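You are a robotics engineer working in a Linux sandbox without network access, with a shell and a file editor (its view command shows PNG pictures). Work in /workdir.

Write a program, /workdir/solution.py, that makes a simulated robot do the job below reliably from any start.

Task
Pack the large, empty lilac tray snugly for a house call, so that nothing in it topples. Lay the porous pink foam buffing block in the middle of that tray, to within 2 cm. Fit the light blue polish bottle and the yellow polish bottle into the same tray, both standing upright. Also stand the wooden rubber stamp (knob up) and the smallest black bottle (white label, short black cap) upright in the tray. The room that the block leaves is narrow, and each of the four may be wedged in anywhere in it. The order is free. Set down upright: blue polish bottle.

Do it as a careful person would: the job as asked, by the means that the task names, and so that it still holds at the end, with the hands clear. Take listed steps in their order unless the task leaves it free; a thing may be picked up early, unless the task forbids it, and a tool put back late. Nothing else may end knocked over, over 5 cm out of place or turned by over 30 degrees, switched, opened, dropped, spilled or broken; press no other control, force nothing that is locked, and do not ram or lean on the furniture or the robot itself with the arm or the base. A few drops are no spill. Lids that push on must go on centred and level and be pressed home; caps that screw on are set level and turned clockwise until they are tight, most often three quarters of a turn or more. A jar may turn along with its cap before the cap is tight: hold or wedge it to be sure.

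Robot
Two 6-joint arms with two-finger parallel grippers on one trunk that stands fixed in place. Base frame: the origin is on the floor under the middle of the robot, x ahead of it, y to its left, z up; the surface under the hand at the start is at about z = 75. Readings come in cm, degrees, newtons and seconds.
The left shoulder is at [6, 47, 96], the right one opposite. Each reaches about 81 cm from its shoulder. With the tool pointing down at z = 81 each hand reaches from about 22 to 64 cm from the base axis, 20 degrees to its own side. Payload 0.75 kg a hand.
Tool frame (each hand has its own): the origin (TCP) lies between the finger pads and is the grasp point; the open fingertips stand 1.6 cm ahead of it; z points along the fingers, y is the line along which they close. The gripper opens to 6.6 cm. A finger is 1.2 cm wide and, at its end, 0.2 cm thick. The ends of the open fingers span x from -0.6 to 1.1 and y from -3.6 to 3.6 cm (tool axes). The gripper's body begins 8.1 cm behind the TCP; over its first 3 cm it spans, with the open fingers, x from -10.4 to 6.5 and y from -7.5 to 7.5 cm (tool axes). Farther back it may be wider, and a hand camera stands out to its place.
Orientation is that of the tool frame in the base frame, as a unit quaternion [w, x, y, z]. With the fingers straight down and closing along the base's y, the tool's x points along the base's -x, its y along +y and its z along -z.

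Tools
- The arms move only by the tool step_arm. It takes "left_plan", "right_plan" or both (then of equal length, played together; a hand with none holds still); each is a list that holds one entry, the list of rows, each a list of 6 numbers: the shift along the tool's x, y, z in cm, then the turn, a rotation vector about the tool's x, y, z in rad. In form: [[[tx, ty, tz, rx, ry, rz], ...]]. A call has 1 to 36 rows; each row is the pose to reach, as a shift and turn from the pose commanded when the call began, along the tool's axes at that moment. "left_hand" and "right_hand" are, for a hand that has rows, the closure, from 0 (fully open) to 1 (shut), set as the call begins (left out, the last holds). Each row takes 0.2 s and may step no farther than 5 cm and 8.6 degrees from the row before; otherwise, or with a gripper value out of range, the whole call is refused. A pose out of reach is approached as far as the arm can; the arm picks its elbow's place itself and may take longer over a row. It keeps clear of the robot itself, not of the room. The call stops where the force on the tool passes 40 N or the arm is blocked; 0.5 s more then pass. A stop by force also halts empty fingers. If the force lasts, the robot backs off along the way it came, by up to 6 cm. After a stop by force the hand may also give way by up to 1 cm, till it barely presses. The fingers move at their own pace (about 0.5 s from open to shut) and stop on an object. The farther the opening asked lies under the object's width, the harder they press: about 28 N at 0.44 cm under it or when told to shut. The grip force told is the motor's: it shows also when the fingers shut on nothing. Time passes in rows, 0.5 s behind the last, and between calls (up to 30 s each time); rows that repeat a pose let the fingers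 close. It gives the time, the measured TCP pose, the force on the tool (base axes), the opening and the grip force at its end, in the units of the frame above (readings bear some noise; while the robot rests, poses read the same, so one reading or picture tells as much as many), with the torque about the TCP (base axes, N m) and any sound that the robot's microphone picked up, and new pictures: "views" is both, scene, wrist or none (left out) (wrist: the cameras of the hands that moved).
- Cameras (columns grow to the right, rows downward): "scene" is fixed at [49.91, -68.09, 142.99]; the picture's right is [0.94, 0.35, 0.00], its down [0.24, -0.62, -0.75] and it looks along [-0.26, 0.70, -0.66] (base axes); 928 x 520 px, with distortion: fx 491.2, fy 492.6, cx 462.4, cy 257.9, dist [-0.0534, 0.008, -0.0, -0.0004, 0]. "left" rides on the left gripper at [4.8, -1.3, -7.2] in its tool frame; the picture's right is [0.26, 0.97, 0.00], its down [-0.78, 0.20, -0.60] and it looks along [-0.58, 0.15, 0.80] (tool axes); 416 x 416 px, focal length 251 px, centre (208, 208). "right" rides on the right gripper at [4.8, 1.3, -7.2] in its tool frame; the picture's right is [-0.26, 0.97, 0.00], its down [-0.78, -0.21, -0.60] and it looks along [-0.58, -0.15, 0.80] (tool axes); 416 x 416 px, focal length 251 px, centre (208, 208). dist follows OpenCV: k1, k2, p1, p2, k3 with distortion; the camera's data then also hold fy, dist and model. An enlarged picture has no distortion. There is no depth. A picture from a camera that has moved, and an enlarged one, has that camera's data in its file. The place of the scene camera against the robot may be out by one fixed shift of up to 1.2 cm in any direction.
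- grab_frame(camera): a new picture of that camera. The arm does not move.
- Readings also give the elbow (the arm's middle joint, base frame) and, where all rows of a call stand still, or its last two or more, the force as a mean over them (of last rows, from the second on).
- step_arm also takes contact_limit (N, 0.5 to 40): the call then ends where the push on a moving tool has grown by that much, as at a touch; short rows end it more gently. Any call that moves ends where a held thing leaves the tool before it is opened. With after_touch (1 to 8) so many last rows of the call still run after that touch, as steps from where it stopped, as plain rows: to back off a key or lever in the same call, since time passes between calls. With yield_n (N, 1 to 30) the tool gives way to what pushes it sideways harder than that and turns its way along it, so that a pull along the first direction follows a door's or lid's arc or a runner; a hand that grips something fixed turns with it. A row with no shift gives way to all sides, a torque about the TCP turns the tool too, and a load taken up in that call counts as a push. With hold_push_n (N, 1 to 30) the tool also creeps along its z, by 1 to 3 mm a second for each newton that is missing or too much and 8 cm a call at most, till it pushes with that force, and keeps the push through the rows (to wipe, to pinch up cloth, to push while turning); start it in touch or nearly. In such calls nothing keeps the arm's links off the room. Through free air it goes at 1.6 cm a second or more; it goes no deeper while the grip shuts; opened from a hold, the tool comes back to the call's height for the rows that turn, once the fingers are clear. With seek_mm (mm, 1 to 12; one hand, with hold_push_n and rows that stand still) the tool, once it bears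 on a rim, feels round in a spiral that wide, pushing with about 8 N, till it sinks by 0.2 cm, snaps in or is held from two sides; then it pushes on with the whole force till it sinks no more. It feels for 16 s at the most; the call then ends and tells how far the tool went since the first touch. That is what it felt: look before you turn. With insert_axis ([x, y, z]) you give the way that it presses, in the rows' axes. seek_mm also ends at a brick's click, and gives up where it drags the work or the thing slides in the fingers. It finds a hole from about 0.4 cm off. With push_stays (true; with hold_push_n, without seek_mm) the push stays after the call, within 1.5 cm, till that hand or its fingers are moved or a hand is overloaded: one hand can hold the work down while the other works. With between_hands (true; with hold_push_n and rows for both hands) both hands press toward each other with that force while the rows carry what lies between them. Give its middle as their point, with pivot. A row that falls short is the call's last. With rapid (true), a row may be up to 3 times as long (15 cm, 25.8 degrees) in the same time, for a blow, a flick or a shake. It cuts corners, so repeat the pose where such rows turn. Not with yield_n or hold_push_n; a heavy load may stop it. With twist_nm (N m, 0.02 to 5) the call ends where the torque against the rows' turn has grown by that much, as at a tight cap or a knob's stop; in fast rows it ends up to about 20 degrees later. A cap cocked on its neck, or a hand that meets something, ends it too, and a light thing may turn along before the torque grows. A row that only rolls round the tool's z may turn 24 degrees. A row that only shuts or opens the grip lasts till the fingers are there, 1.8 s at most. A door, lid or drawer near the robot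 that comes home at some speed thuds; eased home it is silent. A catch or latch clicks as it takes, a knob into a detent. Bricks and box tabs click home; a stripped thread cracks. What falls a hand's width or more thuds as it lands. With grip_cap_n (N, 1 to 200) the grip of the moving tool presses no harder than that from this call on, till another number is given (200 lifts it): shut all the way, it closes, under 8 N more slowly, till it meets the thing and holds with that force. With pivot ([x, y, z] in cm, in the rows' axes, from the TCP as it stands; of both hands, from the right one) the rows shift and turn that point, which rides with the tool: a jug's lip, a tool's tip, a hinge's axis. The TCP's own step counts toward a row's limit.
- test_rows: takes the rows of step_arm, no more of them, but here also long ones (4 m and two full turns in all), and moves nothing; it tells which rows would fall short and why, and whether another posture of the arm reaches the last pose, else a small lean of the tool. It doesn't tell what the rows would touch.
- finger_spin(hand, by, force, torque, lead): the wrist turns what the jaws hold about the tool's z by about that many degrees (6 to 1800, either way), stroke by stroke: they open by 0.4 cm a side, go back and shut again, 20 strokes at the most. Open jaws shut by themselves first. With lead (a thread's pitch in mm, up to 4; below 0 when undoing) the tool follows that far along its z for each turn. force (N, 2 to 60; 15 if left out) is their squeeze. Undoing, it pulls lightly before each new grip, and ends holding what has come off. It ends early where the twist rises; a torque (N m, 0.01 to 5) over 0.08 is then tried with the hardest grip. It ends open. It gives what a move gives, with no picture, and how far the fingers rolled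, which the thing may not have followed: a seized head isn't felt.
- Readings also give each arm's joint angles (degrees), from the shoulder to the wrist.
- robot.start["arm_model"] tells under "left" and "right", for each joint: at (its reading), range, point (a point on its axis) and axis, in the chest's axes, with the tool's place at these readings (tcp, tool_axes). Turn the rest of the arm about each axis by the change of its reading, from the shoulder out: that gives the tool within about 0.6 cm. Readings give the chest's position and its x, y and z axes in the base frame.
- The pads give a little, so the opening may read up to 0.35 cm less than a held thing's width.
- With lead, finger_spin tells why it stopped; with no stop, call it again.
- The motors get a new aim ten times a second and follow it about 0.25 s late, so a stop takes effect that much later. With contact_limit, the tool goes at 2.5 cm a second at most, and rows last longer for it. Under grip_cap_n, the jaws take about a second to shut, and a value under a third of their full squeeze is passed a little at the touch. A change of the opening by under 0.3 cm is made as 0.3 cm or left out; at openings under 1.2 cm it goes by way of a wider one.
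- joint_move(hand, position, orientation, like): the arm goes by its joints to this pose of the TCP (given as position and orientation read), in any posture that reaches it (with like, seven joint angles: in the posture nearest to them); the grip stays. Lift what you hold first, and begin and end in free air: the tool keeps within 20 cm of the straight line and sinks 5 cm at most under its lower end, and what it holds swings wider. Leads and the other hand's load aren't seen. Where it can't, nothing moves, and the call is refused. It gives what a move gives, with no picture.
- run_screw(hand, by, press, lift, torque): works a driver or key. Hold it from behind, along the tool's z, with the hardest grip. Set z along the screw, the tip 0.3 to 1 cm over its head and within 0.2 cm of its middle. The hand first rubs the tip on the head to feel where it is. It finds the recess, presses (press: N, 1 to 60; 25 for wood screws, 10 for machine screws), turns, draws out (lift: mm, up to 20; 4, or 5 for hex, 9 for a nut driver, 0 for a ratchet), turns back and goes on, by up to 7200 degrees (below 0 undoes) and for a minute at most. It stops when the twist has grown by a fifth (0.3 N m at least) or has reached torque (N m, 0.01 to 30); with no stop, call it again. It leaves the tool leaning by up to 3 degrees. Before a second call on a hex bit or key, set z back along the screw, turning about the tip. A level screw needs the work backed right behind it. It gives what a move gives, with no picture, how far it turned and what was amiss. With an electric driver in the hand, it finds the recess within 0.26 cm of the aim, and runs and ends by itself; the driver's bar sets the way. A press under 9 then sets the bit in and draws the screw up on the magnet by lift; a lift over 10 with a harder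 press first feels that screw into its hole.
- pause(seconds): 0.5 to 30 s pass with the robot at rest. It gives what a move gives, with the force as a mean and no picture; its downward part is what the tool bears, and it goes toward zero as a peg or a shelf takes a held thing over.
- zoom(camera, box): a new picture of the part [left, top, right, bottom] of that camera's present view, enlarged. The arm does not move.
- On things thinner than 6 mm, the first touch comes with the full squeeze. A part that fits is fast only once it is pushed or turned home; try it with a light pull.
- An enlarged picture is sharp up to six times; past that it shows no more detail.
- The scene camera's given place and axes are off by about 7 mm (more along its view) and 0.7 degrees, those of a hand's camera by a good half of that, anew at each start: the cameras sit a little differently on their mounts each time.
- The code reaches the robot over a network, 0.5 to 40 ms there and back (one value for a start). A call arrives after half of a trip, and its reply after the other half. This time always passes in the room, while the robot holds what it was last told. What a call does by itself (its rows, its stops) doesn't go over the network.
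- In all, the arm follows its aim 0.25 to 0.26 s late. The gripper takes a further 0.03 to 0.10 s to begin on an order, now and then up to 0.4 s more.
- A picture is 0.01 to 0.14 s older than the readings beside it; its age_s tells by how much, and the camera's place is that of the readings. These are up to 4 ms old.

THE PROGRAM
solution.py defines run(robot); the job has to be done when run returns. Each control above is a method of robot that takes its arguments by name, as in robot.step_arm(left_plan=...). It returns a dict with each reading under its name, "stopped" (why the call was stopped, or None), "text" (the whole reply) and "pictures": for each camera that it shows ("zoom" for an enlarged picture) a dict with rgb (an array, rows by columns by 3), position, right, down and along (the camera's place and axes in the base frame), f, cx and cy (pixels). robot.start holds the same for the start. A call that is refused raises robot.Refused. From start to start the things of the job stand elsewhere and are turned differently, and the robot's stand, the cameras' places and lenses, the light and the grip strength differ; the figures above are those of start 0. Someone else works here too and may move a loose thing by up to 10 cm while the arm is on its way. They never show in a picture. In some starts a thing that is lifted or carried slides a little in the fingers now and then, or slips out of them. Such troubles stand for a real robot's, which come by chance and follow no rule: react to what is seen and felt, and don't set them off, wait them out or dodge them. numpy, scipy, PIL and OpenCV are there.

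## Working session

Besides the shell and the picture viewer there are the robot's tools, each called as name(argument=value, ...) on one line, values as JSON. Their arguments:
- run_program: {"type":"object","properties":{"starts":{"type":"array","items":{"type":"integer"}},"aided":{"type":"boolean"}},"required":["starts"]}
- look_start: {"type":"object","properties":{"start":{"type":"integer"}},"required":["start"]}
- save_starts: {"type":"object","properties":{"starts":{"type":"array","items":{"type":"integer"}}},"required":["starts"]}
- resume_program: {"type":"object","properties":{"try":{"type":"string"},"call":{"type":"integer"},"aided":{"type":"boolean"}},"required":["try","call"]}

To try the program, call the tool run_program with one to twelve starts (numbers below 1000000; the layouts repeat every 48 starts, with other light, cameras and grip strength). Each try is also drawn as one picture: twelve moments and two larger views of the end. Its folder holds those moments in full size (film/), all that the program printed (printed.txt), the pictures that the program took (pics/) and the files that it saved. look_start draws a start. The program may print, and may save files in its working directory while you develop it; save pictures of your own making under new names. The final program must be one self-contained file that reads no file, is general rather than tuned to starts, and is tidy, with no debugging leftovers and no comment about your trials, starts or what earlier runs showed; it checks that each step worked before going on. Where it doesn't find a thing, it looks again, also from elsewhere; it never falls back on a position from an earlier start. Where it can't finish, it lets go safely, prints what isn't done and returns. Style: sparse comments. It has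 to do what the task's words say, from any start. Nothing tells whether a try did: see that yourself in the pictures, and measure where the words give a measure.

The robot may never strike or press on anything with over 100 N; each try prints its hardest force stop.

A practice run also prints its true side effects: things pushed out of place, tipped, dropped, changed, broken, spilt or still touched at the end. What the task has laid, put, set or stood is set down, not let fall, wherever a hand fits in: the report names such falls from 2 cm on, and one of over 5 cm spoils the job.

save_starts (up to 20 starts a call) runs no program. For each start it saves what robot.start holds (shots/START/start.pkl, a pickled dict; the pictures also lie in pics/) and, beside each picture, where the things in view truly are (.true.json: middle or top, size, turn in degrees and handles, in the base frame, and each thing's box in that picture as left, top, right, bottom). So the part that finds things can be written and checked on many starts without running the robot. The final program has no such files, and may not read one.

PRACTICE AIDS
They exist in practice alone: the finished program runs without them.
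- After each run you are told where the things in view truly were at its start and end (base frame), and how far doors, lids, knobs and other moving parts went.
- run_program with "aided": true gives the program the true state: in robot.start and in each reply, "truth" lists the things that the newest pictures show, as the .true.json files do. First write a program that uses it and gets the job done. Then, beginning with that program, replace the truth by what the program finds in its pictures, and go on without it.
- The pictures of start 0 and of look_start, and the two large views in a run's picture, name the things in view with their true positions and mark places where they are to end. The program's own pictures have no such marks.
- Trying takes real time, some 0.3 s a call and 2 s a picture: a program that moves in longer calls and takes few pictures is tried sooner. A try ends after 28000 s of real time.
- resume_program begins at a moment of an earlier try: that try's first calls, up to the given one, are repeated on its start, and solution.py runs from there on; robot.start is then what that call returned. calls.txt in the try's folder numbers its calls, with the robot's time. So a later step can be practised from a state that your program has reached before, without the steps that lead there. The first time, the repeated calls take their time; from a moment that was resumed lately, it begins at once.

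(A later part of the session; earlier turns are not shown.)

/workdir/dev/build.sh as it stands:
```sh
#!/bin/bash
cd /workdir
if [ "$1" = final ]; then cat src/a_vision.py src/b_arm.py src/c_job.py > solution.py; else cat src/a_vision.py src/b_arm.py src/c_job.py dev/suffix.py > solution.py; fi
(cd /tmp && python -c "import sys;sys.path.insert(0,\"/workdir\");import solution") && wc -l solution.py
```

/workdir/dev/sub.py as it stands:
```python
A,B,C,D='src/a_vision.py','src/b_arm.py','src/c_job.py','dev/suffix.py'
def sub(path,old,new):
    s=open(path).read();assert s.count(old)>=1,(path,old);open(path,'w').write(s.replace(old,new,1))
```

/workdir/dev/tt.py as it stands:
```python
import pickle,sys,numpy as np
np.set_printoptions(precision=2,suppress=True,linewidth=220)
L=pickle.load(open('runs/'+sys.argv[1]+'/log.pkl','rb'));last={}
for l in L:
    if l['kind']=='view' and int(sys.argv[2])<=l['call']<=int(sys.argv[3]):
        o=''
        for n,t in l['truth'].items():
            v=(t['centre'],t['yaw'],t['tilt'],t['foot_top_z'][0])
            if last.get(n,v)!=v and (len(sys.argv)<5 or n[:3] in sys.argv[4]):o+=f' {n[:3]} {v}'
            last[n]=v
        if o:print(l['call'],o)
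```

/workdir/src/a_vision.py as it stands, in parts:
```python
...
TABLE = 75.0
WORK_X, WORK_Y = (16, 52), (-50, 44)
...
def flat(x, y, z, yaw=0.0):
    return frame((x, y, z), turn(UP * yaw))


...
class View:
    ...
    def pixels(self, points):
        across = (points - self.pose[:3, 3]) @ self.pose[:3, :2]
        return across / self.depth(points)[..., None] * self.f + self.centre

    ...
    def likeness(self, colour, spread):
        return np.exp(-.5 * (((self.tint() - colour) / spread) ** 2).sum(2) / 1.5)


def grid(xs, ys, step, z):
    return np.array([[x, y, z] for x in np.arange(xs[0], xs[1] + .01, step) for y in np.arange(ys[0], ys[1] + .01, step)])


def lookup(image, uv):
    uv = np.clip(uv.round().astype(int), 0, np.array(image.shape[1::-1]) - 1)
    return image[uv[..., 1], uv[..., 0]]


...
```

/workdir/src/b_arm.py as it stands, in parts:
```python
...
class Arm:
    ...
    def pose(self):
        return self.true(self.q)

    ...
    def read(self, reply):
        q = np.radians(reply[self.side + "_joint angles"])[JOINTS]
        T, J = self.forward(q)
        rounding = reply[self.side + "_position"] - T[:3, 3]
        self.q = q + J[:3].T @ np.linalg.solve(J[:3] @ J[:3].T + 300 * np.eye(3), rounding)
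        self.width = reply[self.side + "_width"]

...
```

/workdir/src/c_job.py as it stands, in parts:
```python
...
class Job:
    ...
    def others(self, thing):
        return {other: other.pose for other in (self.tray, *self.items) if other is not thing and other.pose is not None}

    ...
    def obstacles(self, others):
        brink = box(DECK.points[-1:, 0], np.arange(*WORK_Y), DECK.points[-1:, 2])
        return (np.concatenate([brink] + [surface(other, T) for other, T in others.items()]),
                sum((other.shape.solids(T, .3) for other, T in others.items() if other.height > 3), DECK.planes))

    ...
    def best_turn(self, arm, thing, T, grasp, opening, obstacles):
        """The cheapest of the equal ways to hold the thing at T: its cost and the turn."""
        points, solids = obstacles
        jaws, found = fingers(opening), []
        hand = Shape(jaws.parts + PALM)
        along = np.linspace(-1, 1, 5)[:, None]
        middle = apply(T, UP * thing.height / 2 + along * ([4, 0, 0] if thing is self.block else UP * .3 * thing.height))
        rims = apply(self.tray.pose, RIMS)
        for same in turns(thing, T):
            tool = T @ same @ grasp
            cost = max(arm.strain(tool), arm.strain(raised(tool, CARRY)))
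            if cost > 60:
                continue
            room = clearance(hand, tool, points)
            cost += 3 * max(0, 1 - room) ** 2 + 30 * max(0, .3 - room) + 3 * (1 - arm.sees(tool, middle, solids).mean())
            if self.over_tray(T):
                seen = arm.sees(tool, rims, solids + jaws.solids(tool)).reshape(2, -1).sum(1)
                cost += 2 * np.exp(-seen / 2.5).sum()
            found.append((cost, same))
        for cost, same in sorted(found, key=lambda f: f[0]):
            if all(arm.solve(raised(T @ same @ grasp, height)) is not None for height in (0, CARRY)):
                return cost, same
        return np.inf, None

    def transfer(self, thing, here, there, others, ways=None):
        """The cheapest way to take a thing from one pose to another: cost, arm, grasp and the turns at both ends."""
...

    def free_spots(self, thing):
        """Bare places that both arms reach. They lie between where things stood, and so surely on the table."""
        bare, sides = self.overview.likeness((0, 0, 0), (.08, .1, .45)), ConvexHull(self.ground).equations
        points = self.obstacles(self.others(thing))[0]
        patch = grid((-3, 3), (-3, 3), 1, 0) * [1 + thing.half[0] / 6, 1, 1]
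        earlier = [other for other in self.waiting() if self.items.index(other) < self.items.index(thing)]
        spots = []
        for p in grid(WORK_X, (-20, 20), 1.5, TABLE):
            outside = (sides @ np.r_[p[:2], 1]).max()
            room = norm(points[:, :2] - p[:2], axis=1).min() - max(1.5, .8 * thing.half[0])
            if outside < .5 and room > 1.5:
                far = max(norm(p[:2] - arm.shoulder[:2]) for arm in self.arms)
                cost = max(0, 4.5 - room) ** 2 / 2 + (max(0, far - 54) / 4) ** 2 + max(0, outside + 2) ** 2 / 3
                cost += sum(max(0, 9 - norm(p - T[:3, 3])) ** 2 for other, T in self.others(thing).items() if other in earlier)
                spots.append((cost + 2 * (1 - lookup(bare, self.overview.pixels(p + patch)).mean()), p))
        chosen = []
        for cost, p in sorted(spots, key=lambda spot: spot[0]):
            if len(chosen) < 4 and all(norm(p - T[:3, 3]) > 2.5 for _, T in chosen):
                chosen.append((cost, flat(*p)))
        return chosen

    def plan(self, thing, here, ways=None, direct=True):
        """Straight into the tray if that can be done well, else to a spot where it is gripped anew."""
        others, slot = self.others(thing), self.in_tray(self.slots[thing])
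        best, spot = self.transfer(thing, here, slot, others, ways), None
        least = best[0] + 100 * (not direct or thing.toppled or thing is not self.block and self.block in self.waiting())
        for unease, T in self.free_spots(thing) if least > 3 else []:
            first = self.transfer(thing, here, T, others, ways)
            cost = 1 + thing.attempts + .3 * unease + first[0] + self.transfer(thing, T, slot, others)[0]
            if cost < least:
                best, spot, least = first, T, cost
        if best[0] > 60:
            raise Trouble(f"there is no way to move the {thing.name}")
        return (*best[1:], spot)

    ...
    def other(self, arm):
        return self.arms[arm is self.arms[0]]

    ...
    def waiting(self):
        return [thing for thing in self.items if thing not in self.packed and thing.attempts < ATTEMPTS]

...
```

```bash
cd /workdir && python - <<'E'
exec(open('dev/sub.py').read())
s=open(C).read();a=s.index("    def free_spots");b=s.index("    def plan(")
s=s[:a]+'''    def free_spots(self, thing):
        """Bare places between where things stood, and so surely on the table.

        They are in reach of both arms or, for a thing that only has to make way, off to the side.
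        """
        bare, sides = self.overview.likeness((0, 0, 0), (.08, .1, .45)), ConvexHull(self.ground).equations
        points = self.obstacles(self.others(thing))[0]
        patch = grid((-3, 3), (-3, 3), 1, 0) * (1 + thing.half[0] / 6)
        earlier = [other.pose[:3, 3] for other in self.items[:self.items.index(thing)]
                   if other in self.waiting() and other.pose is not None]
        spots = []
        for p in grid(WORK_X, WORK_Y, 1.5, TABLE):
            outside = (sides @ np.r_[p[:2], 1]).max()
            room = norm(points[:, :2] - p[:2], axis=1).min() - max(1.5, .8 * thing.half[0])
            if outside < .5 and room > 1.5:
                if earlier:
                    awkward = max(0, 16 - abs(p[1]), 11 - norm(earlier - p, axis=1).min())
                else:
                    awkward = max(0, *(norm(p[:2] - arm.shoulder[:2]) - 54 for arm in self.arms))
                spots.append((max(0, 4.5 - room) ** 2 / 2 + awkward ** 2 / 16 + max(0, outside + 2) ** 2 / 3
                              + 2 * (1 - lookup(bare, self.overview.pixels(p + patch)).mean()), p))
        chosen = []
        for cost, p in sorted(spots, key=lambda spot: spot[0]):
            if len(chosen) < 4 and all(norm(p - other) > 2.5 for _, other in chosen):
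                chosen.append((cost, p))
        return [(cost, flat(*p, yaw)) for cost, p in chosen for yaw in ((0, .8, 1.6, 2.4) if thing is self.block else (0,))]

'''+s[b:]
open(C,'w').write(s)
sub(C,"cost = 1 + thing.attempts + .3 * unease + first[0] + self.transfer(thing, T, slot, others)[0]","cost = 1 + thing.attempts + .5 * unease + first[0]\n            cost += min(50, self.transfer(thing, T, slot, others)[0]) if cost < least else 0")
sub(C,"30 * max(0, .3 - room)","50 * max(0, .35 - room)")
E
dev/build.sh; export OMP_NUM_THREADS=1; python dev/plantest.py 10 30 0 5 20 13 3 14 18 31 26
```

```text
1349 solution.py
10 [36.7  9.6] |yel r* t0 r45 c1.3 |buf r* t0 r51 c1.5 |buf l t12 r51 c1.1 |blu l t0 r47 c2.6 |yel r* t12 r49 c1.3 |yel l t12 r50 c1.2 |sta r* t12 r49 c1.5 |sta l t12 r50 c0.9 |bla l t0 r48 c1.5 7s
30 [30.7 -3.8] |buf r t0 r51 c0.1 |blu l t22 r51 c2.1 |yel r t0 r50 c0.9 |sta r t0 r46 c1.0 |bla l t12 r49 c1.0 3s
 0 [29.3 10.2] |buf r t22 r54 c0.4 |blu l t0 r45 c1.2 |yel r* t12 r47 c2.1 |yel l t12 r51 c0.9 |sta r* t12 r47 c1.9 |sta l t12 r51 c0.9 |bla l t0 r47 c1.8 5s
 5 [30.8  3.9] |buf r t12 r55 c0.4 |blu l t0 r49 c2.6 |yel r t32 r51 c0.7 |sta r t22 r56 c0.5 |bla l t0 r49 c1.0 4s
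20 [26.1  5.6] |buf r* t22 r50 c1.4 |buf l t22 r51 c1.2 |blu l t0 r49 c1.5 |yel r t12 r51 c1.3 |sta r t12 r55 c1.0 |bla l t0 r43 c1.0 5s
13 [44.   6.1] |buf r* t12 r49 c1.4 |buf l t22 r50 c1.2 |blu l t12 r51 c2.1 |yel r t32 r52 c1.1 |sta r* t12 r50 c2.5 |sta l t12 r49 c0.9 |bla l t22 r48 c1.0 5s
 3 [33.8 11.6] |buf r* t12 r48 c1.4 |buf l t12 r51 c1.1 |blu l t0 r49 c2.3 |yel r* t12 r50 c3.0 |yel l t12 r49 c1.2 |sta r* t12 r50 c1.6 |sta l t12 r50 c1.0 |bla l t0 r41 c1.8 5s
14 [34.1 11.7] |buf r* t12 r51 c1.4 |buf l t22 r51 c1.1 |blu l t0 r49 c2.6 |yel r t32 r51 c1.1 |sta r* t12 r51 c3.5 |sta l t12 r52 c0.9 |bla l t0 r45 c1.8 4s
18 [45.5  3.9] |buf r* t12 r49 c1.4 |buf l t32 r51 c1.2 |blu l t22 r50 c2.3 |yel r t32 r50 c1.1 |sta r* t12 r51 c2.5 |sta l t22 r49 c0.9 |bla l t22 r51 c1.0 5s
31 [39.8  1.4] |buf r t32 r56 c1.2 |blu l t12 r51 c2.3 |yel r t32 r55 c0.4 |sta r t32 r51 c0.5 |bla l t22 r50 c1.1 4s
26 [43.3 -0.4] |buf r t32 r54 c0.9 |blu l t32 r52 c1.8 |yel r t12 r56 c0.6 |sta r t22 r50 c0.8 |bla l t22 r49 c1.9 3s
```

run_program(starts=[10,13,30,14,15,16,17,18], aided=true)

```text
start 10: the program ran to its end; ended at 396 s after 278 calls; force stops 0; side effects: none; picture: runs/014_start10/film.png
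truly, at the start (base frame, cm): buffing block middle [35.3, -7.3, 76.2], turned 0.0 degrees; swab tray top [36.7, 9.6, 75.4], turned 175.0 degrees; primer bottle middle [27.0, 32.0, 77.4], turned -90.0 degrees; rubber stamp middle [22.1, -29.6, 78.3], turned -97.0 degrees; sky polish bottle middle [35.0, 23.0, 77.4], turned -90.0 degrees; lemon polish bottle middle [35.0, -13.0, 77.4], turned -90.0 degrees; lemon brush cap middle [35.0, -13.0, 78.9], turned -90.0 degrees; sky brush cap middle [35.0, 23.0, 78.9], turned -90.0 degrees; practice nail middle [45.5, -16.5, 78.6], turned 0.0 degrees; primer brush cap middle [27.0, 32.0, 78.7], turned -90.0 degrees; practice nail middle [46.1, -21.7, 78.6], turned 0.0 degrees; gold nail stand middle [45.5, -16.5, 76.8], turned 0.0 degrees; swab tray middle [36.7, 9.6, 75.9], turned 175.0 degrees; practice nail middle [45.5, -26.9, 78.6], turned 0.0 degrees; silver nail stand middle [46.1, -21.7, 76.8], turned 0.0 degrees; pink nail stand middle [45.5, -26.9, 76.8], turned 0.0 degrees
truly, at the end (base frame, cm): buffing block middle [37.0, 8.4, 76.6], turned 164.0 degrees; swab tray top [36.8, 9.5, 75.4], turned 175.0 degrees; primer bottle middle [32.9, 6.9, 77.8], turned -99.0 degrees; rubber stamp middle [33.5, 12.3, 78.7], turned -95.0 degrees; sky polish bottle middle [36.9, 11.7, 77.8], turned -102.0 degrees; lemon polish bottle middle [40.4, 11.0, 77.8], turned -9.0 degrees; ninety second button middle [47.0, 44.0, 85.0], slid to -0.0 (shut 0.0, open 0.2); sixty second button middle [47.0, 48.0, 85.0], slid to -0.0 (shut 0.0, open 0.2); thirty second button middle [47.0, 52.0, 85.0], slid to -0.0 (shut 0.0, open 0.2); practice nail middle [46.1, -32.1, 78.6], turned 0.0 degrees; practice nail middle [45.5, -26.9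, 78.6], turned 0.0 degrees; emery board middle [43.8, -49.5, 75.2], turned -88.0 degrees; black nail stand middle [46.1, -32.1, 76.8], turned 0.0 degrees; gel curing lamp middle [52.5, 48.0, 80.0], turned -90.0 degrees; pink nail stand middle [45.5, -26.9, 76.8], turned 0.0 degrees; sky brush cap middle [36.9, 11.7, 79.3], turned -102.0 degrees
truly, parts that move: ninety second button slides from 0 (shut) to 2 (open) mm: -0 at the start, -0 to -0 on the way, -0 at the end; sixty second button slides from 0 (shut) to 2 (open) mm: -0 at the start, -0 to -0 on the way, -0 at the end; thirty second button slides from 0 (shut) to 2 (open) mm: -0 at the start, -0 to -0 on the way, -0 at the end; rhinestone box lid turns from 0 (shut) to 115 (open) degrees: -0 at the start, -0 to -0 on the way, -0 at the end
All five things are in the tray.
[278] END real 548s

start 13: the program ran to its end; ended at 363 s after 253 calls; force stops 0; side effects: none; picture: runs/014_start13/film.png
truly, at the start (base frame, cm): buffing block middle [24.2, -11.8, 76.2], turned 0.0 degrees; swab tray top [44.0, 6.1, 75.4], turned -85.0 degrees; primer bottle middle [32.0, 32.0, 77.4], turned -90.0 degrees; rubber stamp middle [30.8, -30.2, 78.3], turned -169.0 degrees; sky polish bottle middle [40.0, 23.0, 77.4], turned -90.0 degrees; lemon polish bottle middle [40.0, -13.0, 77.4], turned -90.0 degrees; sky brush cap middle [40.0, 23.0, 78.9], turned -90.0 degrees; primer brush cap middle [32.0, 32.0, 78.7], turned -90.0 degrees; lemon brush cap middle [40.0, -13.0, 78.9], turned -90.0 degrees; practice nail middle [50.5, -16.5, 78.6], turned 0.0 degrees; practice nail middle [51.1, -21.7, 78.6], turned 0.0 degrees; ninety second button middle [52.0, 44.0, 85.0], slid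 to -0.0 (shut 0.0, open 0.2); gold nail stand middle [50.5, -16.5, 76.8], turned 0.0 degrees; swab tray middle [44.0, 6.1, 75.9], turned -85.0 degrees; practice nail middle [50.5, -26.9, 78.6], turned 0.0 degrees; silver nail stand middle [51.1, -21.7, 76.8], turned 0.0 degrees
truly, at the end (base frame, cm): buffing block middle [45.3, 6.0, 76.6], turned -73.0 degrees; swab tray top [44.1, 6.0, 75.4], turned -85.0 degrees; primer bottle middle [46.6, 10.0, 77.8], turned -118.0 degrees; rubber stamp middle [41.3, 9.4, 78.7], turned -175.0 degrees; sky polish bottle middle [41.9, 6.0, 77.8], turned -117.0 degrees; lemon polish bottle middle [43.0, 2.7, 77.8], turned -65.0 degrees; ninety second button middle [52.0, 44.0, 85.0], slid to -0.0 (shut 0.0, open 0.2); sixty second button middle [52.0, 48.0, 85.0], slid to -0.0 (shut 0.0, open 0.2); thirty second button middle [52.0, 52.0, 85.0], slid to -0.0 (shut 0.0, open 0.2); practice nail middle [51.1, -32.1, 78.6], turned 0.0 degrees; practice nail middle [50.5, -26.9, 78.6], turned 0.0 degrees; emery board middle [48.8, -49.5, 75.2], turned -88.0 degrees; black nail stand middle [51.1, -32.1, 76.8], turned 0.0 degrees; pink nail stand middle [50.5, -26.9, 76.8], turned 0.0 degrees; practice nail middle [51.1, -21.7, 78.6], turned 0.0 degrees; gel curing lamp middle [57.5, 48.0, 80.0], turned -90.0 degrees
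truly, parts that move: ninety second button slides from 0 (shut) to 2 (open) mm: -0 at the start, -0 to -0 on the way, -0 at the end; sixty second button slides from 0 (shut) to 2 (open) mm: -0 at the start, -0 to -0 on the way, -0 at the end; thirty second button slides from 0 (shut) to 2 (open) mm: -0 at the start, -0 to -0 on the way, -0 at the end
Trying again: the buffing block is no longer under the hand
All five things are in the tray.
[253] END real 488s

start 30: the program ran to its end; ended at 246 s after 185 calls; force stops 0; side effects: none; picture: runs/014_start30/film.png
truly, at the start (base frame, cm): buffing block middle [30.0, -11.4, 76.2], turned 0.0 degrees; swab tray top [30.7, -3.8, 75.4], turned -2.0 degrees; primer bottle middle [32.0, 32.0, 77.4], turned -90.0 degrees; rubber stamp middle [36.3, -32.2, 78.3], turned 82.0 degrees; sky polish bottle middle [40.0, 23.0, 77.4], turned -90.0 degrees; lemon polish bottle middle [40.0, -13.0, 77.4], turned -90.0 degrees; sky brush cap middle [40.0, 23.0, 78.9], turned -90.0 degrees; swab tray middle [30.7, -3.8, 75.9], turned -2.0 degrees; primer brush cap middle [32.0, 32.0, 78.7], turned -90.0 degrees; lemon brush cap middle [40.0, -13.0, 78.9], turned -90.0 degrees; quilted arm rest middle [60.8, 8.4, 77.2]; practice nail middle [50.5, -16.5, 78.6], turned 0.0 degrees; gold nail stand middle [50.5, -16.5, 76.8], turned 0.0 degrees; practice nail middle [51.1, -21.7, 78.6], turned 0.0 degrees; ninety second button middle [52.0, 44.0, 85.0], slid to -0.0 (shut 0.0, open 0.2); practice nail middle [50.5, -26.9, 78.6], turned 0.0 degrees
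truly, at the end (base frame, cm): buffing block middle [31.0, -2.7, 76.6], turned 10.0 degrees; swab tray top [30.8, -3.7, 75.4], turned -2.0 degrees; primer bottle middle [27.4, -0.9, 77.8], turned -75.0 degrees; rubber stamp middle [27.4, -6.2, 78.7], turned 88.0 degrees; sky polish bottle middle [30.8, -6.2, 77.8], turned -119.0 degrees; lemon polish bottle middle [34.4, -5.3, 77.8], turned -93.0 degrees; ninety second button middle [52.0, 44.0, 85.0], slid to -0.0 (shut 0.0, open 0.2); sixty second button middle [52.0, 48.0, 85.0], slid to -0.0 (shut 0.0, open 0.2); thirty second button middle [52.0, 52.0, 85.0], slid to -0.0 (shut 0.0, open 0.2); practice nail middle [51.1, -32.1, 78.6], turned 0.0 degrees; practice nail middle [50.5, -26.9, 78.6], turned 0.0 degrees; emery board middle [48.8, -49.5, 75.2], turned -88.0 degrees; black nail stand middle [51.1, -32.1, 76.8], turned 0.0 degrees; pink nail stand middle [50.5, -26.9, 76.8], turned 0.0 degrees; practice nail middle [51.1, -21.7, 78.6], turned 0.0 degrees; gel curing lamp middle [57.5, 48.0, 80.0], turned -90.0 degrees
truly, parts that move: ninety second button slides from 0 (shut) to 2 (open) mm: -0 at the start, -0 to -0 on the way, -0 at the end; sixty second button slides from 0 (shut) to 2 (open) mm: -0 at the start, -0 to -0 on the way, -0 at the end; thirty second button slides from 0 (shut) to 2 (open) mm: -0 at the start, -0 to -0 on the way, -0 at the end; rhinestone box lid turns from 0 (shut) to 115 (open) degrees: -0 at the start, -0 to -0 on the way, -0 at the end
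All five things are in the tray.
[185] END real 347s

start 14: the program ran to its end; ended at 313 s after 227 calls; force stops 0; side effects: none; picture: runs/014_start14/film.png
truly, at the start (base frame, cm): buffing block middle [40.0, -12.6, 76.2], turned 0.0 degrees; swab tray top [34.1, 11.7, 75.4], turned -96.0 degrees; primer bottle middle [37.0, 27.0, 77.4], turned -90.0 degrees; rubber stamp middle [39.1, -27.9, 78.3], turned 45.0 degrees; sky polish bottle middle [45.0, 18.0, 77.4], turned -90.0 degrees; lemon polish bottle middle [45.0, -18.0, 77.4], turned -90.0 degrees; primer brush cap middle [37.0, 27.0, 78.7], turned -90.0 degrees; sky brush cap middle [45.0, 18.0, 78.9], turned -90.0 degrees; swab tray middle [34.1, 11.7, 75.9], turned -96.0 degrees; ninety second button middle [57.0, 39.0, 85.0], slid to -0.0 (shut 0.0, open 0.2); sixty second button middle [57.0, 43.0, 85.0], slid to -0.0 (shut 0.0, open 0.2); lemon brush cap middle [45.0, -18.0, 78.9], turned -90.0 degrees; thirty second button middle [57.0, 47.0, 85.0], slid to -0.0 (shut 0.0, open 0.2); gel curing lamp middle [62.5, 43.0, 80.0], turned -90.0 degrees; quilted arm rest middle [65.8, 3.4, 77.2]; practice nail middle [55.5, -21.5, 78.6], turned 0.0 degrees
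truly, at the end (base frame, cm): buffing block middle [35.1, 11.3, 76.6], turned 95.0 degrees; swab tray top [34.1, 11.6, 75.4], turned -97.0 degrees; primer bottle middle [37.5, 15.0, 77.8], turned -142.0 degrees; rubber stamp middle [31.7, 15.4, 78.7], turned 84.0 degrees; sky polish bottle middle [31.8, 12.2, 77.8], turned -112.0 degrees; lemon polish bottle middle [32.1, 8.8, 77.8], turned -52.0 degrees; ninety second button middle [57.0, 39.0, 85.0], slid to -0.0 (shut 0.0, open 0.2); sixty second button middle [57.0, 43.0, 85.0], slid to -0.0 (shut 0.0, open 0.2); thirty second button middle [57.0, 47.0, 85.0], slid to -0.0 (shut 0.0, open 0.2); primer brush cap middle [37.5, 15.0, 79.1], turned -142.0 degrees; sky brush cap middle [31.8, 12.2, 79.3], turned -112.0 degrees; practice nail middle [56.1, -37.1, 78.6], turned 0.0 degrees; practice nail middle [55.5, -31.9, 78.6], turned 0.0 degrees; lemon brush cap middle [32.1, 8.8, 79.3], turned -52.0 degrees; black nail stand middle [56.1, -37.1, 76.8], turned 0.0 degrees; practice nail middle [56.1, -26.7, 78.6], turned 0.0 degrees
truly, parts that move: ninety second button slides from 0 (shut) to 2 (open) mm: -0 at the start, -0 to -0 on the way, -0 at the end; sixty second button slides from 0 (shut) to 2 (open) mm: -0 at the start, -0 to -0 on the way, -0 at the end; thirty second button slides from 0 (shut) to 2 (open) mm: -0 at the start, -0 to -0 on the way, -0 at the end; rhinestone box lid turns from 0 (shut) to 115 (open) degrees: -0 at the start, -0 to -0 on the way, -0 at the end
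All five things are in the tray.
[227] END real 435s

start 15: the program ran to its end; ended at 244 s after 188 calls; force stops 0; side effects: none; picture: runs/014_start15/film.png
truly, at the start (base frame, cm): buffing block middle [28.5, -16.0, 76.2], turned 0.0 degrees; swab tray top [33.6, 2.0, 75.4], turned 63.0 degrees; primer bottle middle [32.0, 27.0, 77.4], turned -90.0 degrees; rubber stamp middle [43.5, -29.6, 78.3], turned 96.0 degrees; sky polish bottle middle [40.0, 18.0, 77.4], turned -90.0 degrees; lemon polish bottle middle [40.0, -18.0, 77.4], turned -90.0 degrees; sky brush cap middle [40.0, 18.0, 78.9], turned -90.0 degrees; lemon brush cap middle [40.0, -18.0, 78.9], turned -90.0 degrees; primer brush cap middle [32.0, 27.0, 78.7], turned -90.0 degrees; swab tray middle [33.6, 2.0, 75.9], turned 63.0 degrees; practice nail middle [50.5, -21.5, 78.6], turned 0.0 degrees; practice nail middle [51.1, -26.7, 78.6], turned 0.0 degrees; gold nail stand middle [50.5, -21.5, 76.8], turned 0.0 degrees; practice nail middle [50.5, -31.9, 78.6], turned 0.0 degrees; silver nail stand middle [51.1, -26.7, 76.8], turned 0.0 degrees; ninety second button middle [52.0, 39.0, 85.0], slid to -0.0 (shut 0.0, open 0.2)
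truly, at the end (base frame, cm): buffing block middle [34.4, 1.5, 76.6], turned 75.0 degrees; swab tray top [33.6, 2.0, 75.4], turned 63.0 degrees; primer bottle middle [37.9, 4.0, 77.8], turned -96.0 degrees; rubber stamp middle [32.7, 6.3, 78.7], turned 153.0 degrees; sky polish bottle middle [31.7, 3.1, 77.8], turned -99.0 degrees; lemon polish bottle middle [30.7, 0.1, 77.8], turned -86.0 degrees; ninety second button middle [52.0, 39.0, 85.0], slid to -0.0 (shut 0.0, open 0.2); sixty second button middle [52.0, 43.0, 85.0], slid to -0.0 (shut 0.0, open 0.2); practice nail middle [51.1, -37.1, 78.6], turned 0.0 degrees; practice nail middle [50.5, -31.9, 78.6], turned 0.0 degrees; black nail stand middle [51.1, -37.1, 76.8], turned 0.0 degrees; practice nail middle [51.1, -26.7, 78.6], turned 0.0 degrees; pink nail stand middle [50.5, -31.9, 76.8], turned 0.0 degrees; gel curing lamp middle [57.5, 43.0, 80.0], turned -90.0 degrees; emery board middle [48.8, -54.5, 75.2], turned -88.0 degrees; practice nail middle [50.5, -21.5, 78.6], turned 0.0 degrees
truly, parts that move: ninety second button slides from 0 (shut) to 2 (open) mm: -0 at the start, -0 to -0 on the way, -0 at the end; sixty second button slides from 0 (shut) to 2 (open) mm: -0 at the start, -0 to -0 on the way, -0 at the end; thirty second button slides from 0 (shut) to 2 (open) mm: -0 at the start, -0 to -0 on the way, -0 at the end; rhinestone box lid turns from 0 (shut) to 115 (open) degrees: -0 at the start, -0 to -0 on the way, -0 at the end
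All five things are in the tray.
[188] END real 340s

start 16: the program ran to its end; ended at 279 s after 211 calls; force stops 0; side effects: none; picture: runs/014_start16/film.png
truly, at the start (base frame, cm): buffing block middle [38.1, -17.5, 76.2], turned 0.0 degrees; swab tray top [30.6, -5.6, 75.4], turned 50.0 degrees; primer bottle middle [32.0, 22.0, 77.4], turned -90.0 degrees; rubber stamp middle [32.3, -28.2, 78.3], turned 43.0 degrees; sky polish bottle middle [40.0, 13.0, 77.4], turned -90.0 degrees; lemon polish bottle middle [40.0, -23.0, 77.4], turned -90.0 degrees; sky brush cap middle [40.0, 13.0, 78.9], turned -90.0 degrees; lemon brush cap middle [40.0, -23.0, 78.9], turned -90.0 degrees; primer brush cap middle [32.0, 22.0, 78.7], turned -90.0 degrees; swab tray middle [30.6, -5.6, 75.9], turned 50.0 degrees; practice nail middle [50.5, -26.5, 78.6], turned 0.0 degrees; practice nail middle [51.1, -31.7, 78.6], turned 0.0 degrees; gold nail stand middle [50.5, -26.5, 76.8], turned 0.0 degrees; practice nail middle [50.5, -36.9, 78.6], turned 0.0 degrees; silver nail stand middle [51.1, -31.7, 76.8], turned 0.0 degrees; pink nail stand middle [50.5, -36.9, 76.8], turned 0.0 degrees
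truly, at the end (base frame, cm): buffing block middle [31.6, -6.0, 76.6], turned 38.0 degrees; swab tray top [30.7, -5.4, 75.4], turned 50.0 degrees; primer bottle middle [30.6, -10.2, 77.8], turned -116.0 degrees; rubber stamp middle [26.5, -6.5, 78.7], turned 50.0 degrees; sky polish bottle middle [28.9, -4.5, 77.8], turned -102.0 degrees; lemon polish bottle middle [31.6, -1.8, 77.8], turned -102.0 degrees; thirty second button middle [52.0, 42.0, 85.0], slid to -0.0 (shut 0.0, open 0.2); sixty second button middle [52.0, 38.0, 85.0], slid to -0.0 (shut 0.0, open 0.2); ninety second button middle [52.0, 34.0, 85.0], slid to -0.0 (shut 0.0, open 0.2); practice nail middle [50.5, -36.9, 78.6], turned 0.0 degrees; practice nail middle [51.1, -42.1, 78.6], turned 0.0 degrees; practice nail middle [51.1, -31.7, 78.6], turned 0.0 degrees; pink nail stand middle [50.5, -36.9, 76.8], turned 0.0 degrees; practice nail middle [50.5, -26.5, 78.6], turned 0.0 degrees; black nail stand middle [51.1, -42.1, 76.8], turned 0.0 degrees; silver nail stand middle [51.1, -31.7, 76.8], turned 0.0 degrees
truly, parts that move: thirty second button slides from 0 (shut) to 2 (open) mm: -0 at the start, -0 to -0 on the way, -0 at the end; sixty second button slides from 0 (shut) to 2 (open) mm: -0 at the start, -0 to -0 on the way, -0 at the end; ninety second button slides from 0 (shut) to 2 (open) mm: -0 at the start, -0 to -0 on the way, -0 at the end
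All five things are in the tray.
[211] END real 403s

start 17: the program ran to its end; ended at 292 s after 214 calls; force stops 0; side effects: none; picture: runs/014_start17/film.png
truly, at the start (base frame, cm): buffing block middle [25.6, -23.8, 76.2], turned 0.0 degrees; swab tray top [38.8, -4.2, 75.4], turned 100.0 degrees; primer bottle middle [32.0, 22.0, 77.4], turned -90.0 degrees; rubber stamp middle [39.4, -37.5, 78.3], turned 112.0 degrees; sky polish bottle middle [40.0, 13.0, 77.4], turned -90.0 degrees; lemon polish bottle middle [40.0, -23.0, 77.4], turned -90.0 degrees; lemon brush cap middle [40.0, -23.0, 78.9], turned -90.0 degrees; practice nail middle [51.1, -31.7, 78.6], turned 0.0 degrees; practice nail middle [50.5, -26.5, 78.6], turned 0.0 degrees; practice nail middle [50.5, -36.9, 78.6], turned 0.0 degrees; practice nail middle [51.1, -42.1, 78.6], turned 0.0 degrees; silver nail stand middle [51.1, -31.7, 76.8], turned 0.0 degrees; gold nail stand middle [50.5, -26.5, 76.8], turned 0.0 degrees; pink nail stand middle [50.5, -36.9, 76.8], turned 0.0 degrees; black nail stand middle [51.1, -42.1, 76.8], turned 0.0 degrees; rhinestone tray middle [59.5, -30.0, 75.4], turned -90.0 degrees
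truly, at the end (base frame, cm): buffing block middle [40.0, -3.9, 76.6], turned -92.0 degrees; swab tray top [38.8, -4.2, 75.4], turned 100.0 degrees; primer bottle middle [42.4, -7.5, 77.8], turned -125.0 degrees; rubber stamp middle [37.0, -8.2, 78.7], turned -171.0 degrees; sky polish bottle middle [36.8, -4.9, 77.8], turned -94.0 degrees; lemon polish bottle middle [36.5, -1.4, 77.8], turned -54.0 degrees; thirty second button middle [52.0, 42.0, 85.0], slid to -0.0 (shut 0.0, open 0.2); sixty second button middle [52.0, 38.0, 85.0], slid to -0.0 (shut 0.0, open 0.2); ninety second button middle [52.0, 34.0, 85.0], slid to -0.0 (shut 0.0, open 0.2); practice nail middle [50.5, -36.9, 78.6], turned 0.0 degrees; practice nail middle [51.1, -42.1, 78.6], turned 0.0 degrees; practice nail middle [51.1, -31.7, 78.6], turned 0.0 degrees; pink nail stand middle [50.5, -36.9, 76.8], turned 0.0 degrees; practice nail middle [50.5, -26.5, 78.6], turned 0.0 degrees; black nail stand middle [51.1, -42.1, 76.8], turned 0.0 degrees; silver nail stand middle [51.1, -31.7, 76.8], turned 0.0 degrees
truly, parts that move: thirty second button slides from 0 (shut) to 2 (open) mm: -0 at the start, -0 to -0 on the way, -0 at the end; sixty second button slides from 0 (shut) to 2 (open) mm: -0 at the start, -0 to -0 on the way, -0 at the end; ninety second button slides from 0 (shut) to 2 (open) mm: -0 at the start, -0 to -0 on the way, -0 at the end; rhinestone box lid turns from 0 (shut) to 115 (open) degrees: -0 at the start, -0 to -0 on the way, -0 at the end
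All five things are in the tray.
[214] END real 409s

start 18: the program ran to its end; ended at 366 s after 246 calls; force stops 0; side effects: polish yellow tipped; picture: runs/014_start18/film.png
truly, at the start (base frame, cm): buffing block middle [39.7, -9.8, 76.2], turned 0.0 degrees; swab tray top [45.5, 3.9, 75.4], turned 86.0 degrees; primer bottle middle [37.0, 27.0, 77.4], turned -90.0 degrees; rubber stamp middle [31.3, -27.9, 78.3], turned 92.0 degrees; sky polish bottle middle [45.0, 18.0, 77.4], turned -90.0 degrees; lemon polish bottle middle [45.0, -18.0, 77.4], turned -90.0 degrees; lemon brush cap middle [45.0, -18.0, 78.9], turned -90.0 degrees; primer brush cap middle [37.0, 27.0, 78.7], turned -90.0 degrees; sky brush cap middle [45.0, 18.0, 78.9], turned -90.0 degrees; practice nail middle [55.5, -21.5, 78.6], turned 0.0 degrees; swab tray middle [45.5, 3.9, 75.9], turned 86.0 degrees; practice nail middle [56.1, -26.7, 78.6], turned 0.0 degrees; gold nail stand middle [55.5, -21.5, 76.8], turned 0.0 degrees; practice nail middle [55.5, -31.9, 78.6], turned 0.0 degrees; silver nail stand middle [56.1, -26.7, 76.8], turned 0.0 degrees; pink nail stand middle [55.5, -31.9, 76.8], turned 0.0 degrees
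truly, at the end (base frame, cm): buffing block middle [46.7, 3.4, 76.6], turned -83.0 degrees; swab tray top [45.6, 3.8, 75.4], turned 86.0 degrees; primer bottle middle [48.9, 7.5, 77.8], turned -96.0 degrees; rubber stamp middle [43.3, 7.2, 78.7], turned 86.0 degrees; sky polish bottle middle [43.4, 4.2, 77.8], turned -98.0 degrees; lemon polish bottle middle [42.4, -12.8, 76.4], turned -171.0 degrees; practice nail middle [56.1, -37.1, 78.6], turned 0.0 degrees; practice nail middle [55.5, -31.9, 78.6], turned 0.0 degrees; practice nail middle [56.1, -26.7, 78.6], turned 0.0 degrees; black nail stand middle [56.1, -37.1, 76.8], turned 0.0 degrees; pink nail stand middle [55.5, -31.9, 76.8], turned 0.0 degrees; practice nail middle [55.5, -21.5, 78.6], turned 0.0 degrees; gel curing lamp middle [62.5, 43.0, 80.0], turned -90.0 degrees; emery board middle [53.8, -54.5, 75.2], turned -88.0 degrees; silver nail stand middle [56.1, -26.7, 76.8], turned 0.0 degrees; lemon brush cap middle [42.2, -11.4, 76.4], turned -171.0 degrees
truly, parts that move: ninety second button slides from 0 (shut) to 2 (open) mm: -0 at the start, -0 to -0 on the way, -0 at the end; sixty second button slides from 0 (shut) to 2 (open) mm: -0 at the start, -0 to -0 on the way, -0 at the end
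Trying again: the right arm was stopped: stopped in row 9 (right hand): the held thing left the tool; the commanded pose is now the measured one
Trying again: there is no way to move the yellow bottle
Trying again: there is no way to move the yellow bottle
Trying again: there is no way to move the yellow bottle
Trying again: there is no way to move the yellow bottle
Trying again: there is no way to move the yellow bottle
Trying again: there is no way to move the yellow bottle
Not packed: yellow bottle.
[246] END real 509s
```

```bash
cd /workdir && cat > dev/sum.py <<'E'
import pickle,sys,glob,re,numpy as np
np.set_printoptions(precision=2,suppress=True,linewidth=220)
M={}
for d in sorted(glob.glob('runs/'+sys.argv[1]+'*')):
    L=pickle.load(open(d+'/log.pkl','rb'));t=open(d+'/trace.txt').read()
    best={}
    for l in L:
        if l['kind']=='fit' and l['by']!='detect':k=(l['by'],l['name'],l['call']);best[k]=max(best.get(k,0),l['match'])
    for k,m in best.items():M.setdefault(k[:2],[]).append(m)
    low=[f"{k[1][:3]}{'' if k[0]=='sight' else k[0][6]}@{k[2]}:{m:.2f}" for k,m in best.items() if m<.6]
    room=min(map(float,re.findall(r'room (-?[\d.]+)',t)),default=9)
    F=max(np.linalg.norm(l['r'][s+'_contact_force']) for l in L if l['kind']=='step' for s in('left','right'))
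    T=[l['truth'] for l in L if l['kind']=='view' and 'tray' in l['truth']]
    mv=np.linalg.norm(np.subtract(T[-1]['tray']['centre'][:2],T[0]['tray']['centre'][:2])) if T else -1
    print(d[5:],f'room {room} F {F:.0f} traymove {mv:.1f}',' '.join(low[:10]))
if len(sys.argv)>2:
    for k,v in sorted(M.items()):print(k,len(v),np.percentile(v,[0,5,25,50]))
E
python dev/sum.py 014 1
```

```text
014_start10 room 0.3 F 22 traymove 0.1 
014_start13 room 0.24 F 22 traymove 0.1 buft@50:0.29 blup@136:0.44 blup@200:0.54
014_start14 room 0.33 F 24 traymove 0.1 bufp@176:0.44
014_start15 room 0.28 F 27 traymove 0.0 
014_start16 room 0.33 F 21 traymove 0.2 bufp@59:0.54 bufp@76:0.59 stap@193:0.57
014_start17 room 0.17 F 23 traymove 0.0 bufp@213:0.60
014_start18 room 0.23 F 23 traymove 0.1 
014_start30 room 0.29 F 23 traymove 0.1 
('attempt', 'black bottle') 33 [0.8  0.8  0.83 0.84]
('attempt', 'blue bottle') 24 [0.84 0.85 0.87 0.88]
('attempt', 'buffing block') 45 [0.29 0.86 0.95 0.96]
('attempt', 'stamp') 43 [0.7  0.72 0.75 0.82]
('attempt', 'tray') 369 [0.78 0.92 0.96 0.98]
('attempt', 'yellow bottle') 40 [0.83 0.85 0.88 0.9 ]
('calibrate', 'fingers') 32 [0.94 0.96 0.97 0.98]
('sight_load', 'black bottle') 87 [0.71 0.73 0.77 0.8 ]
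('sight_load', 'blue bottle') 76 [0.74 0.78 0.83 0.84]
('sight_load', 'buffing block') 100 [0.83 0.89 0.94 0.97]
('sight_load', 'stamp') 105 [0.61 0.65 0.7  0.75]
('sight_load', 'yellow bottle') 76 [0.74 0.77 0.81 0.84]
('sight_packed', 'black bottle') 16 [0.6  0.67 0.73 0.79]
('sight_packed', 'blue bottle') 112 [0.44 0.69 0.76 0.81]
('sight_packed', 'buffing block') 191 [0.44 0.66 0.82 0.89]
('sight_packed', 'stamp') 49 [0.57 0.63 0.7  0.75]
('sight_packed', 'yellow bottle') 45 [0.68 0.72 0.77 0.82]
```

```bash
cd /workdir && grep -B9 -A24 -m1 TROUBLE runs/014_start18/trace.txt | cut -c1-150; python dev/tt.py 014_start18 100 150 yel; grep -n "^ *1[12][0-9]" runs/014_start18/calls.txt | sed -n 8,16p | cut -c1-200
```

```text
[102   150s]   move l [ 28.01  39.94 104.  ] miss [-0.07  0.12  0.31] w 6.6
[103   154s]   move r [ 40.58 -21.17  87.51] miss [-0.32  0.45 -0.72] w 6.58
[104   154s]    fit attempt yellow bottle m=0.92 n=94 d [-0.75  0.77  0.04] rot [1.1 0.7 0. ]
[106   157s]   move r [ 45.13 -17.73  87.51] miss [-0.07  0.07  0.04] w 3.98
[107   159s]   move r [ 45.13 -17.73  84.8 ] miss [-0.3  -0.23 -0.09] w 3.98
[108   159s]    fit attempt yellow bottle m=0.92 n=140 d [-0.01 -0.03 -0.06] rot [ 0.3 -0.2  0. ]
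[109   161s]   move r [ 45.09 -17.81  81.01] miss [ 0.09 -0.09 -0.16] w 3.98
[110   161s]    fit attempt yellow bottle m=0.86 n=164 d [ 0.02  0.06 -0.04] rot [ 0.1 -0.1  0. ]
[112   163s]    fit sight_load yellow bottle m=0.80 n=160 d [-0.16  0.1  -0.07] rot [-1.8 -0.4  0.1]
[113   166s] TROUBLE the right arm was stopped: stopped in row 9 (right hand): the held thing left the tool; the commanded pose is now the measured on
[116   172s]   move r [ 27.99 -39.96 104.  ] miss [-0.21 -0.23  0.47] w 6.6
[117   176s]   move l [41.86  7.17 89.79] miss [-0.26 -0.18 -1.41] w 6.6
[118   176s]    fit attempt tray m=0.97 n=155 d [ 0.01 -0.12 -0.09] rot [-0.2 -0.2 -0.1]
[118   176s]    fit sight_packed buffing block m=0.81 n=112 d [ 0.03  0.08 -0.  ] rot [0.  0.  0.2]
[118   176s]    fit sight_packed blue bottle m=0.85 n=89 d [0.06 0.01 0.  ] rot [0. 0. 0.]
[118   176s]    room 0.27
[118   176s] PLAN yellow bottle right at [ 44.94 -17.68  75.  ] tilt 32 reach/roll [38.47 -0.14] spot None there [49.87  0.05]
[119   180s]   move l [ 28.01  39.94 104.  ] miss [-0.26  0.16 -0.08] w 6.6
[120   184s]   move r [ 40.   -20.62  87.51] miss [-0.11  0.2  -0.95] w 6.6
[121   184s]    fit attempt yellow bottle m=0.32 n=88 d [-2.23  3.97  0.16] rot [ 5.1  3.4 -0. ]
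[121   184s]    fit attempt yellow bottle m=0.32 n=88 d [-2.2   4.01  0.11] rot [5.4 3.8 0. ]
[121   184s]    detect yellow bottle  0.25 [ 43.03 -13.59  74.62]
[121   184s]    detect yellow bottle lying 0.85 [ 42.7  -15.18  76.56]
[121   184s]    fit attempt yellow bottle m=0.85 n=96 d [-0.06 -0.03  0.07] rot [-0.5 -0.2 -0.5]
[121   184s] TROUBLE there is no way to move the yellow bottle {'buf': ([46.7, 3.4, 76.6], 0), 'bla': ([37.0, 27.0, 77.4], 0), 'sta': ([31.3, -27.9, 7
[123   193s]   move r [ 39.89 -20.41  93.06] miss [-0.01 -0.2   0.25] w 6.6
[125   198s]   move r [ 27.99 -39.96 104.  ] miss [0.03 0.07 0.31] w 6.6
[126   201s]   move l [41.84  7.1  89.79] miss [-0.3  -0.24 -0.56] w 6.6
[127   201s]    fit attempt tray m=0.98 n=153 d [-0.03  0.02 -0.01] rot [ 0. -0.  0.]
[127   201s]    fit sight_packed buffing block m=0.85 n=109 d [ 0.01  0.02 -0.  ] rot [0.  0.  0.1]
[127   201s]    fit sight_packed blue bottle m=0.82 n=87 d [0. 0. 0.] rot [ 0.  0. -0.]
[127   201s]    room 0.27
[127   201s] TROUBLE there is no way to move the yellow bottle {'buf': ([46.7, 3.4, 76.6], 0), 'bla': ([37.0, 27.0, 77.4], 0), 'sta': ([31.3, -27.9, 7
[128   205s]   move l [41.54  6.86 95.75] miss [ 0.22 -0.17 -0.02] w 6.6
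112  yel ([45.0, -18.0, 77.4], -90.0, 2, 75.0)
118  yel ([42.4, -12.8, 76.4], -171.0, 92, 74.3)
117:117 176.1 s step_arm
118:118 176.1 s grab_frame
119:119 180.3 s step_arm
120:120 184.3 s step_arm
121:121 184.3 s grab_frame
122:122 190.7 s step_arm
123:123 192.8 s step_arm
124:124 193.9 s step_arm
125:125 197.5 s step_arm
```

```bash
cd /workdir && python - <<'E'
import pickle,glob,numpy as np
np.set_printoptions(precision=2,suppress=True,linewidth=220)
s=pickle.load(open('shots/0/start.pkl','rb'))
for k in('left','right'):m=s['arm_model'][k];print(m['range'],m['at'])
print(np.array(m['point']),m['tcp'])
A={0:[],1:[]}
for d in sorted(glob.glob('runs/01[234]*')):
    L=pickle.load(open(d+'/log.pkl','rb'))
    for l in L:
        if l['kind']=='move' and l['k'].get('touching'):
            A[0].append(l['e'][2])
print(np.percentile(A[0],[0,5,25,50,75,95,100]))
E
grep -h -A1 "move .* 74\.55\]" runs/01[234]*/trace.txt | grep -v "^--" | sed 's/.*miss//; s/.*fit sight_load//' | paste - - | cut -c1-110 | head -24; grep -h "move .* 75\.2 *\]" runs/01[34]*/trace.txt | sed 's/.*miss \[//; s/\].*//' | awk '{print $3}' | sort -n | awk '{a[NR]=$1}END{for(i=0;i<=10;i++)printf "%s ",a[int(1+i*(NR-1)/10)]}'
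```

```text
[[-175.0, 175.0], [-104.0, 70.0], [0.0, 0.0], [2.0, 178.0], [-175.0, 175.0], [-105.0, 126.0], [-175.0, 175.0]] [50.14, 7.29, 0.0, 75.12, -0.01, 98.3, 50.06]
[[-175.0, 175.0], [-104.0, 70.0], [0.0, 0.0], [2.0, 178.0], [-175.0, 175.0], [-105.0, 126.0], [-175.0, 175.0]] [60.07, 13.01, 0.0, 70.32, 0.04, 97.25, 59.92]
[[  6.   -47.    -4.8 ]
 [  6.   -47.     0.  ]
 [  6.   -47.     0.  ]
 [ 12.27 -36.12  27.89]
 [ 22.18 -18.9   30.21]
 [ 27.13 -10.3   31.37]
 [ 27.08 -10.39  20.9 ]] [27.03, -10.47, 11.4]
[-0.18  0.12  0.2   0.26  0.32  0.51  0.68]
 [ 0.01 -0.05  0.63] w 1.89	 stamp m=0.72 n=115 d [ 0.03  0.09 -0.05] rot [-0.6 -0.1  0.3]
 [0.02 0.21 0.41] w 1.78	 yellow bottle m=0.89 n=143 d [ 0.03  0.   -0.01] rot [-0.   0.3  0. ]
 [0.03 0.15 0.47] w 1.92	 stamp m=0.80 n=126 d [ 0.23  0.05 -0.08] rot [-0.4  2.4  0.5]
 [0.05 0.14 0.3 ] w 1.77	 yellow bottle m=0.84 n=160 d [ 0.04  0.01 -0.02] rot [-0.1  0.4 -0. ]
 [0.28 0.04 0.34] w 1.92	 stamp m=0.61 n=134 d [ 0.13  0.07 -0.09] rot [-0.4  0.8  0.2]
 [0.1  0.24 0.33] w 2.12	 buffing block m=0.83 n=435 d [ 0.01  0.   -0.01] rot [-0.1  0.3 -0. ]
 [0.16 0.14 0.34] w 1.8	 yellow bottle m=0.88 n=138 d [ 0.17 -0.   -0.04] rot [0.  2.2 0. ]
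 [0.11 0.13 0.39] w 1.94	 stamp m=0.74 n=119 d [ 0.11 -0.01 -0.01] rot [ 0.2  1.3 -0. ]
 [0.12 0.21 0.47] w 1.78	 yellow bottle m=0.89 n=161 d [ 0.13 -0.   -0.04] rot [0.  1.5 0. ]
 [0.11 0.12 0.47] w 1.75	 yellow bottle m=0.87 n=151 d [ 0.11  0.01 -0.01] rot [-0.1  1.2 -0. ]
 [0.02 0.13 0.27] w 1.8	 stamp m=0.66 n=100 d [ 0.01 -0.14 -0.28] rot [ 0.9  0.5 -0.5]
 [0.08 0.34 0.66] w 2.11	 buffing block m=0.48 n=289 d [-0.24 -0.1  -0.15] rot [ 0.1 -3.9  1.4]
 [0.1 0.1 0.2] w 1.95	 stamp m=0.69 n=123 d [ 0.09 -0.01 -0.01] rot [0.1 1.1 0. ]
 [ 0.02 -0.21  0.52] w 1.52	 black bottle m=0.85 n=101 d [ 0.04 -0.04 -0.02] rot [ 0.4  0.4 -0. ]
 [0.09 0.35 0.68] w 1.86	 stamp m=0.67 n=131 d [ 0.27 -0.05 -0.13] rot [ 0.5  3.1 -0.3]
 [0.07 0.11 0.39] w 1.75	 yellow bottle m=0.85 n=116 d [ 0.07 -0.03 -0.04] rot [0.3 0.6 0. ]
 [-0.02  0.1   0.34] w 2.05	 buffing block m=0.95 n=289 d [ 0.1   0.01 -0.06] rot [0.2 3.8 0. ]
 [0.17 0.13 0.55] w 1.75	 yellow bottle m=0.90 n=138 d [ 0.13  0.07 -0.05] rot [-0.8  1.5  0. ]
 [0.22 0.16 0.51] w 1.93	 stamp m=0.81 n=133 d [ 0.07  0.14 -0.09] rot [-1.1  0.3  0.4]
 [0.05 0.14 0.31] w 2.11	 buffing block m=0.90 n=311 d [ 0.1   0.07 -0.15] rot [ 0.1  3.9 -0.1]
 [0.14 0.11 0.49] w 1.95	 stamp m=0.71 n=143 d [ 0.17 -0.04 -0.04] rot [ 0.2  1.9 -0.3]
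 [0.09 0.06 0.33] w 2.13	 buffing block m=0.99 n=263 d [ 0.01  0.02 -0.05] rot [ 0.4 -0.2  0. ]
 [0.12 0.19 0.42] w 1.86	 stamp m=0.75 n=121 d [ 0.14  0.01 -0.05] rot [-0.   1.4  0.3]
 [0.06 0.07 0.45] w 1.52	 black bottle m=0.79 n=81 d [ 0.06 -0.04 -0.06] rot [ 0.4  0.3 -0. ]
0.01 0.15 0.18 0.21 0.23 0.24 0.26 0.28 0.3 0.35 0.39 
```

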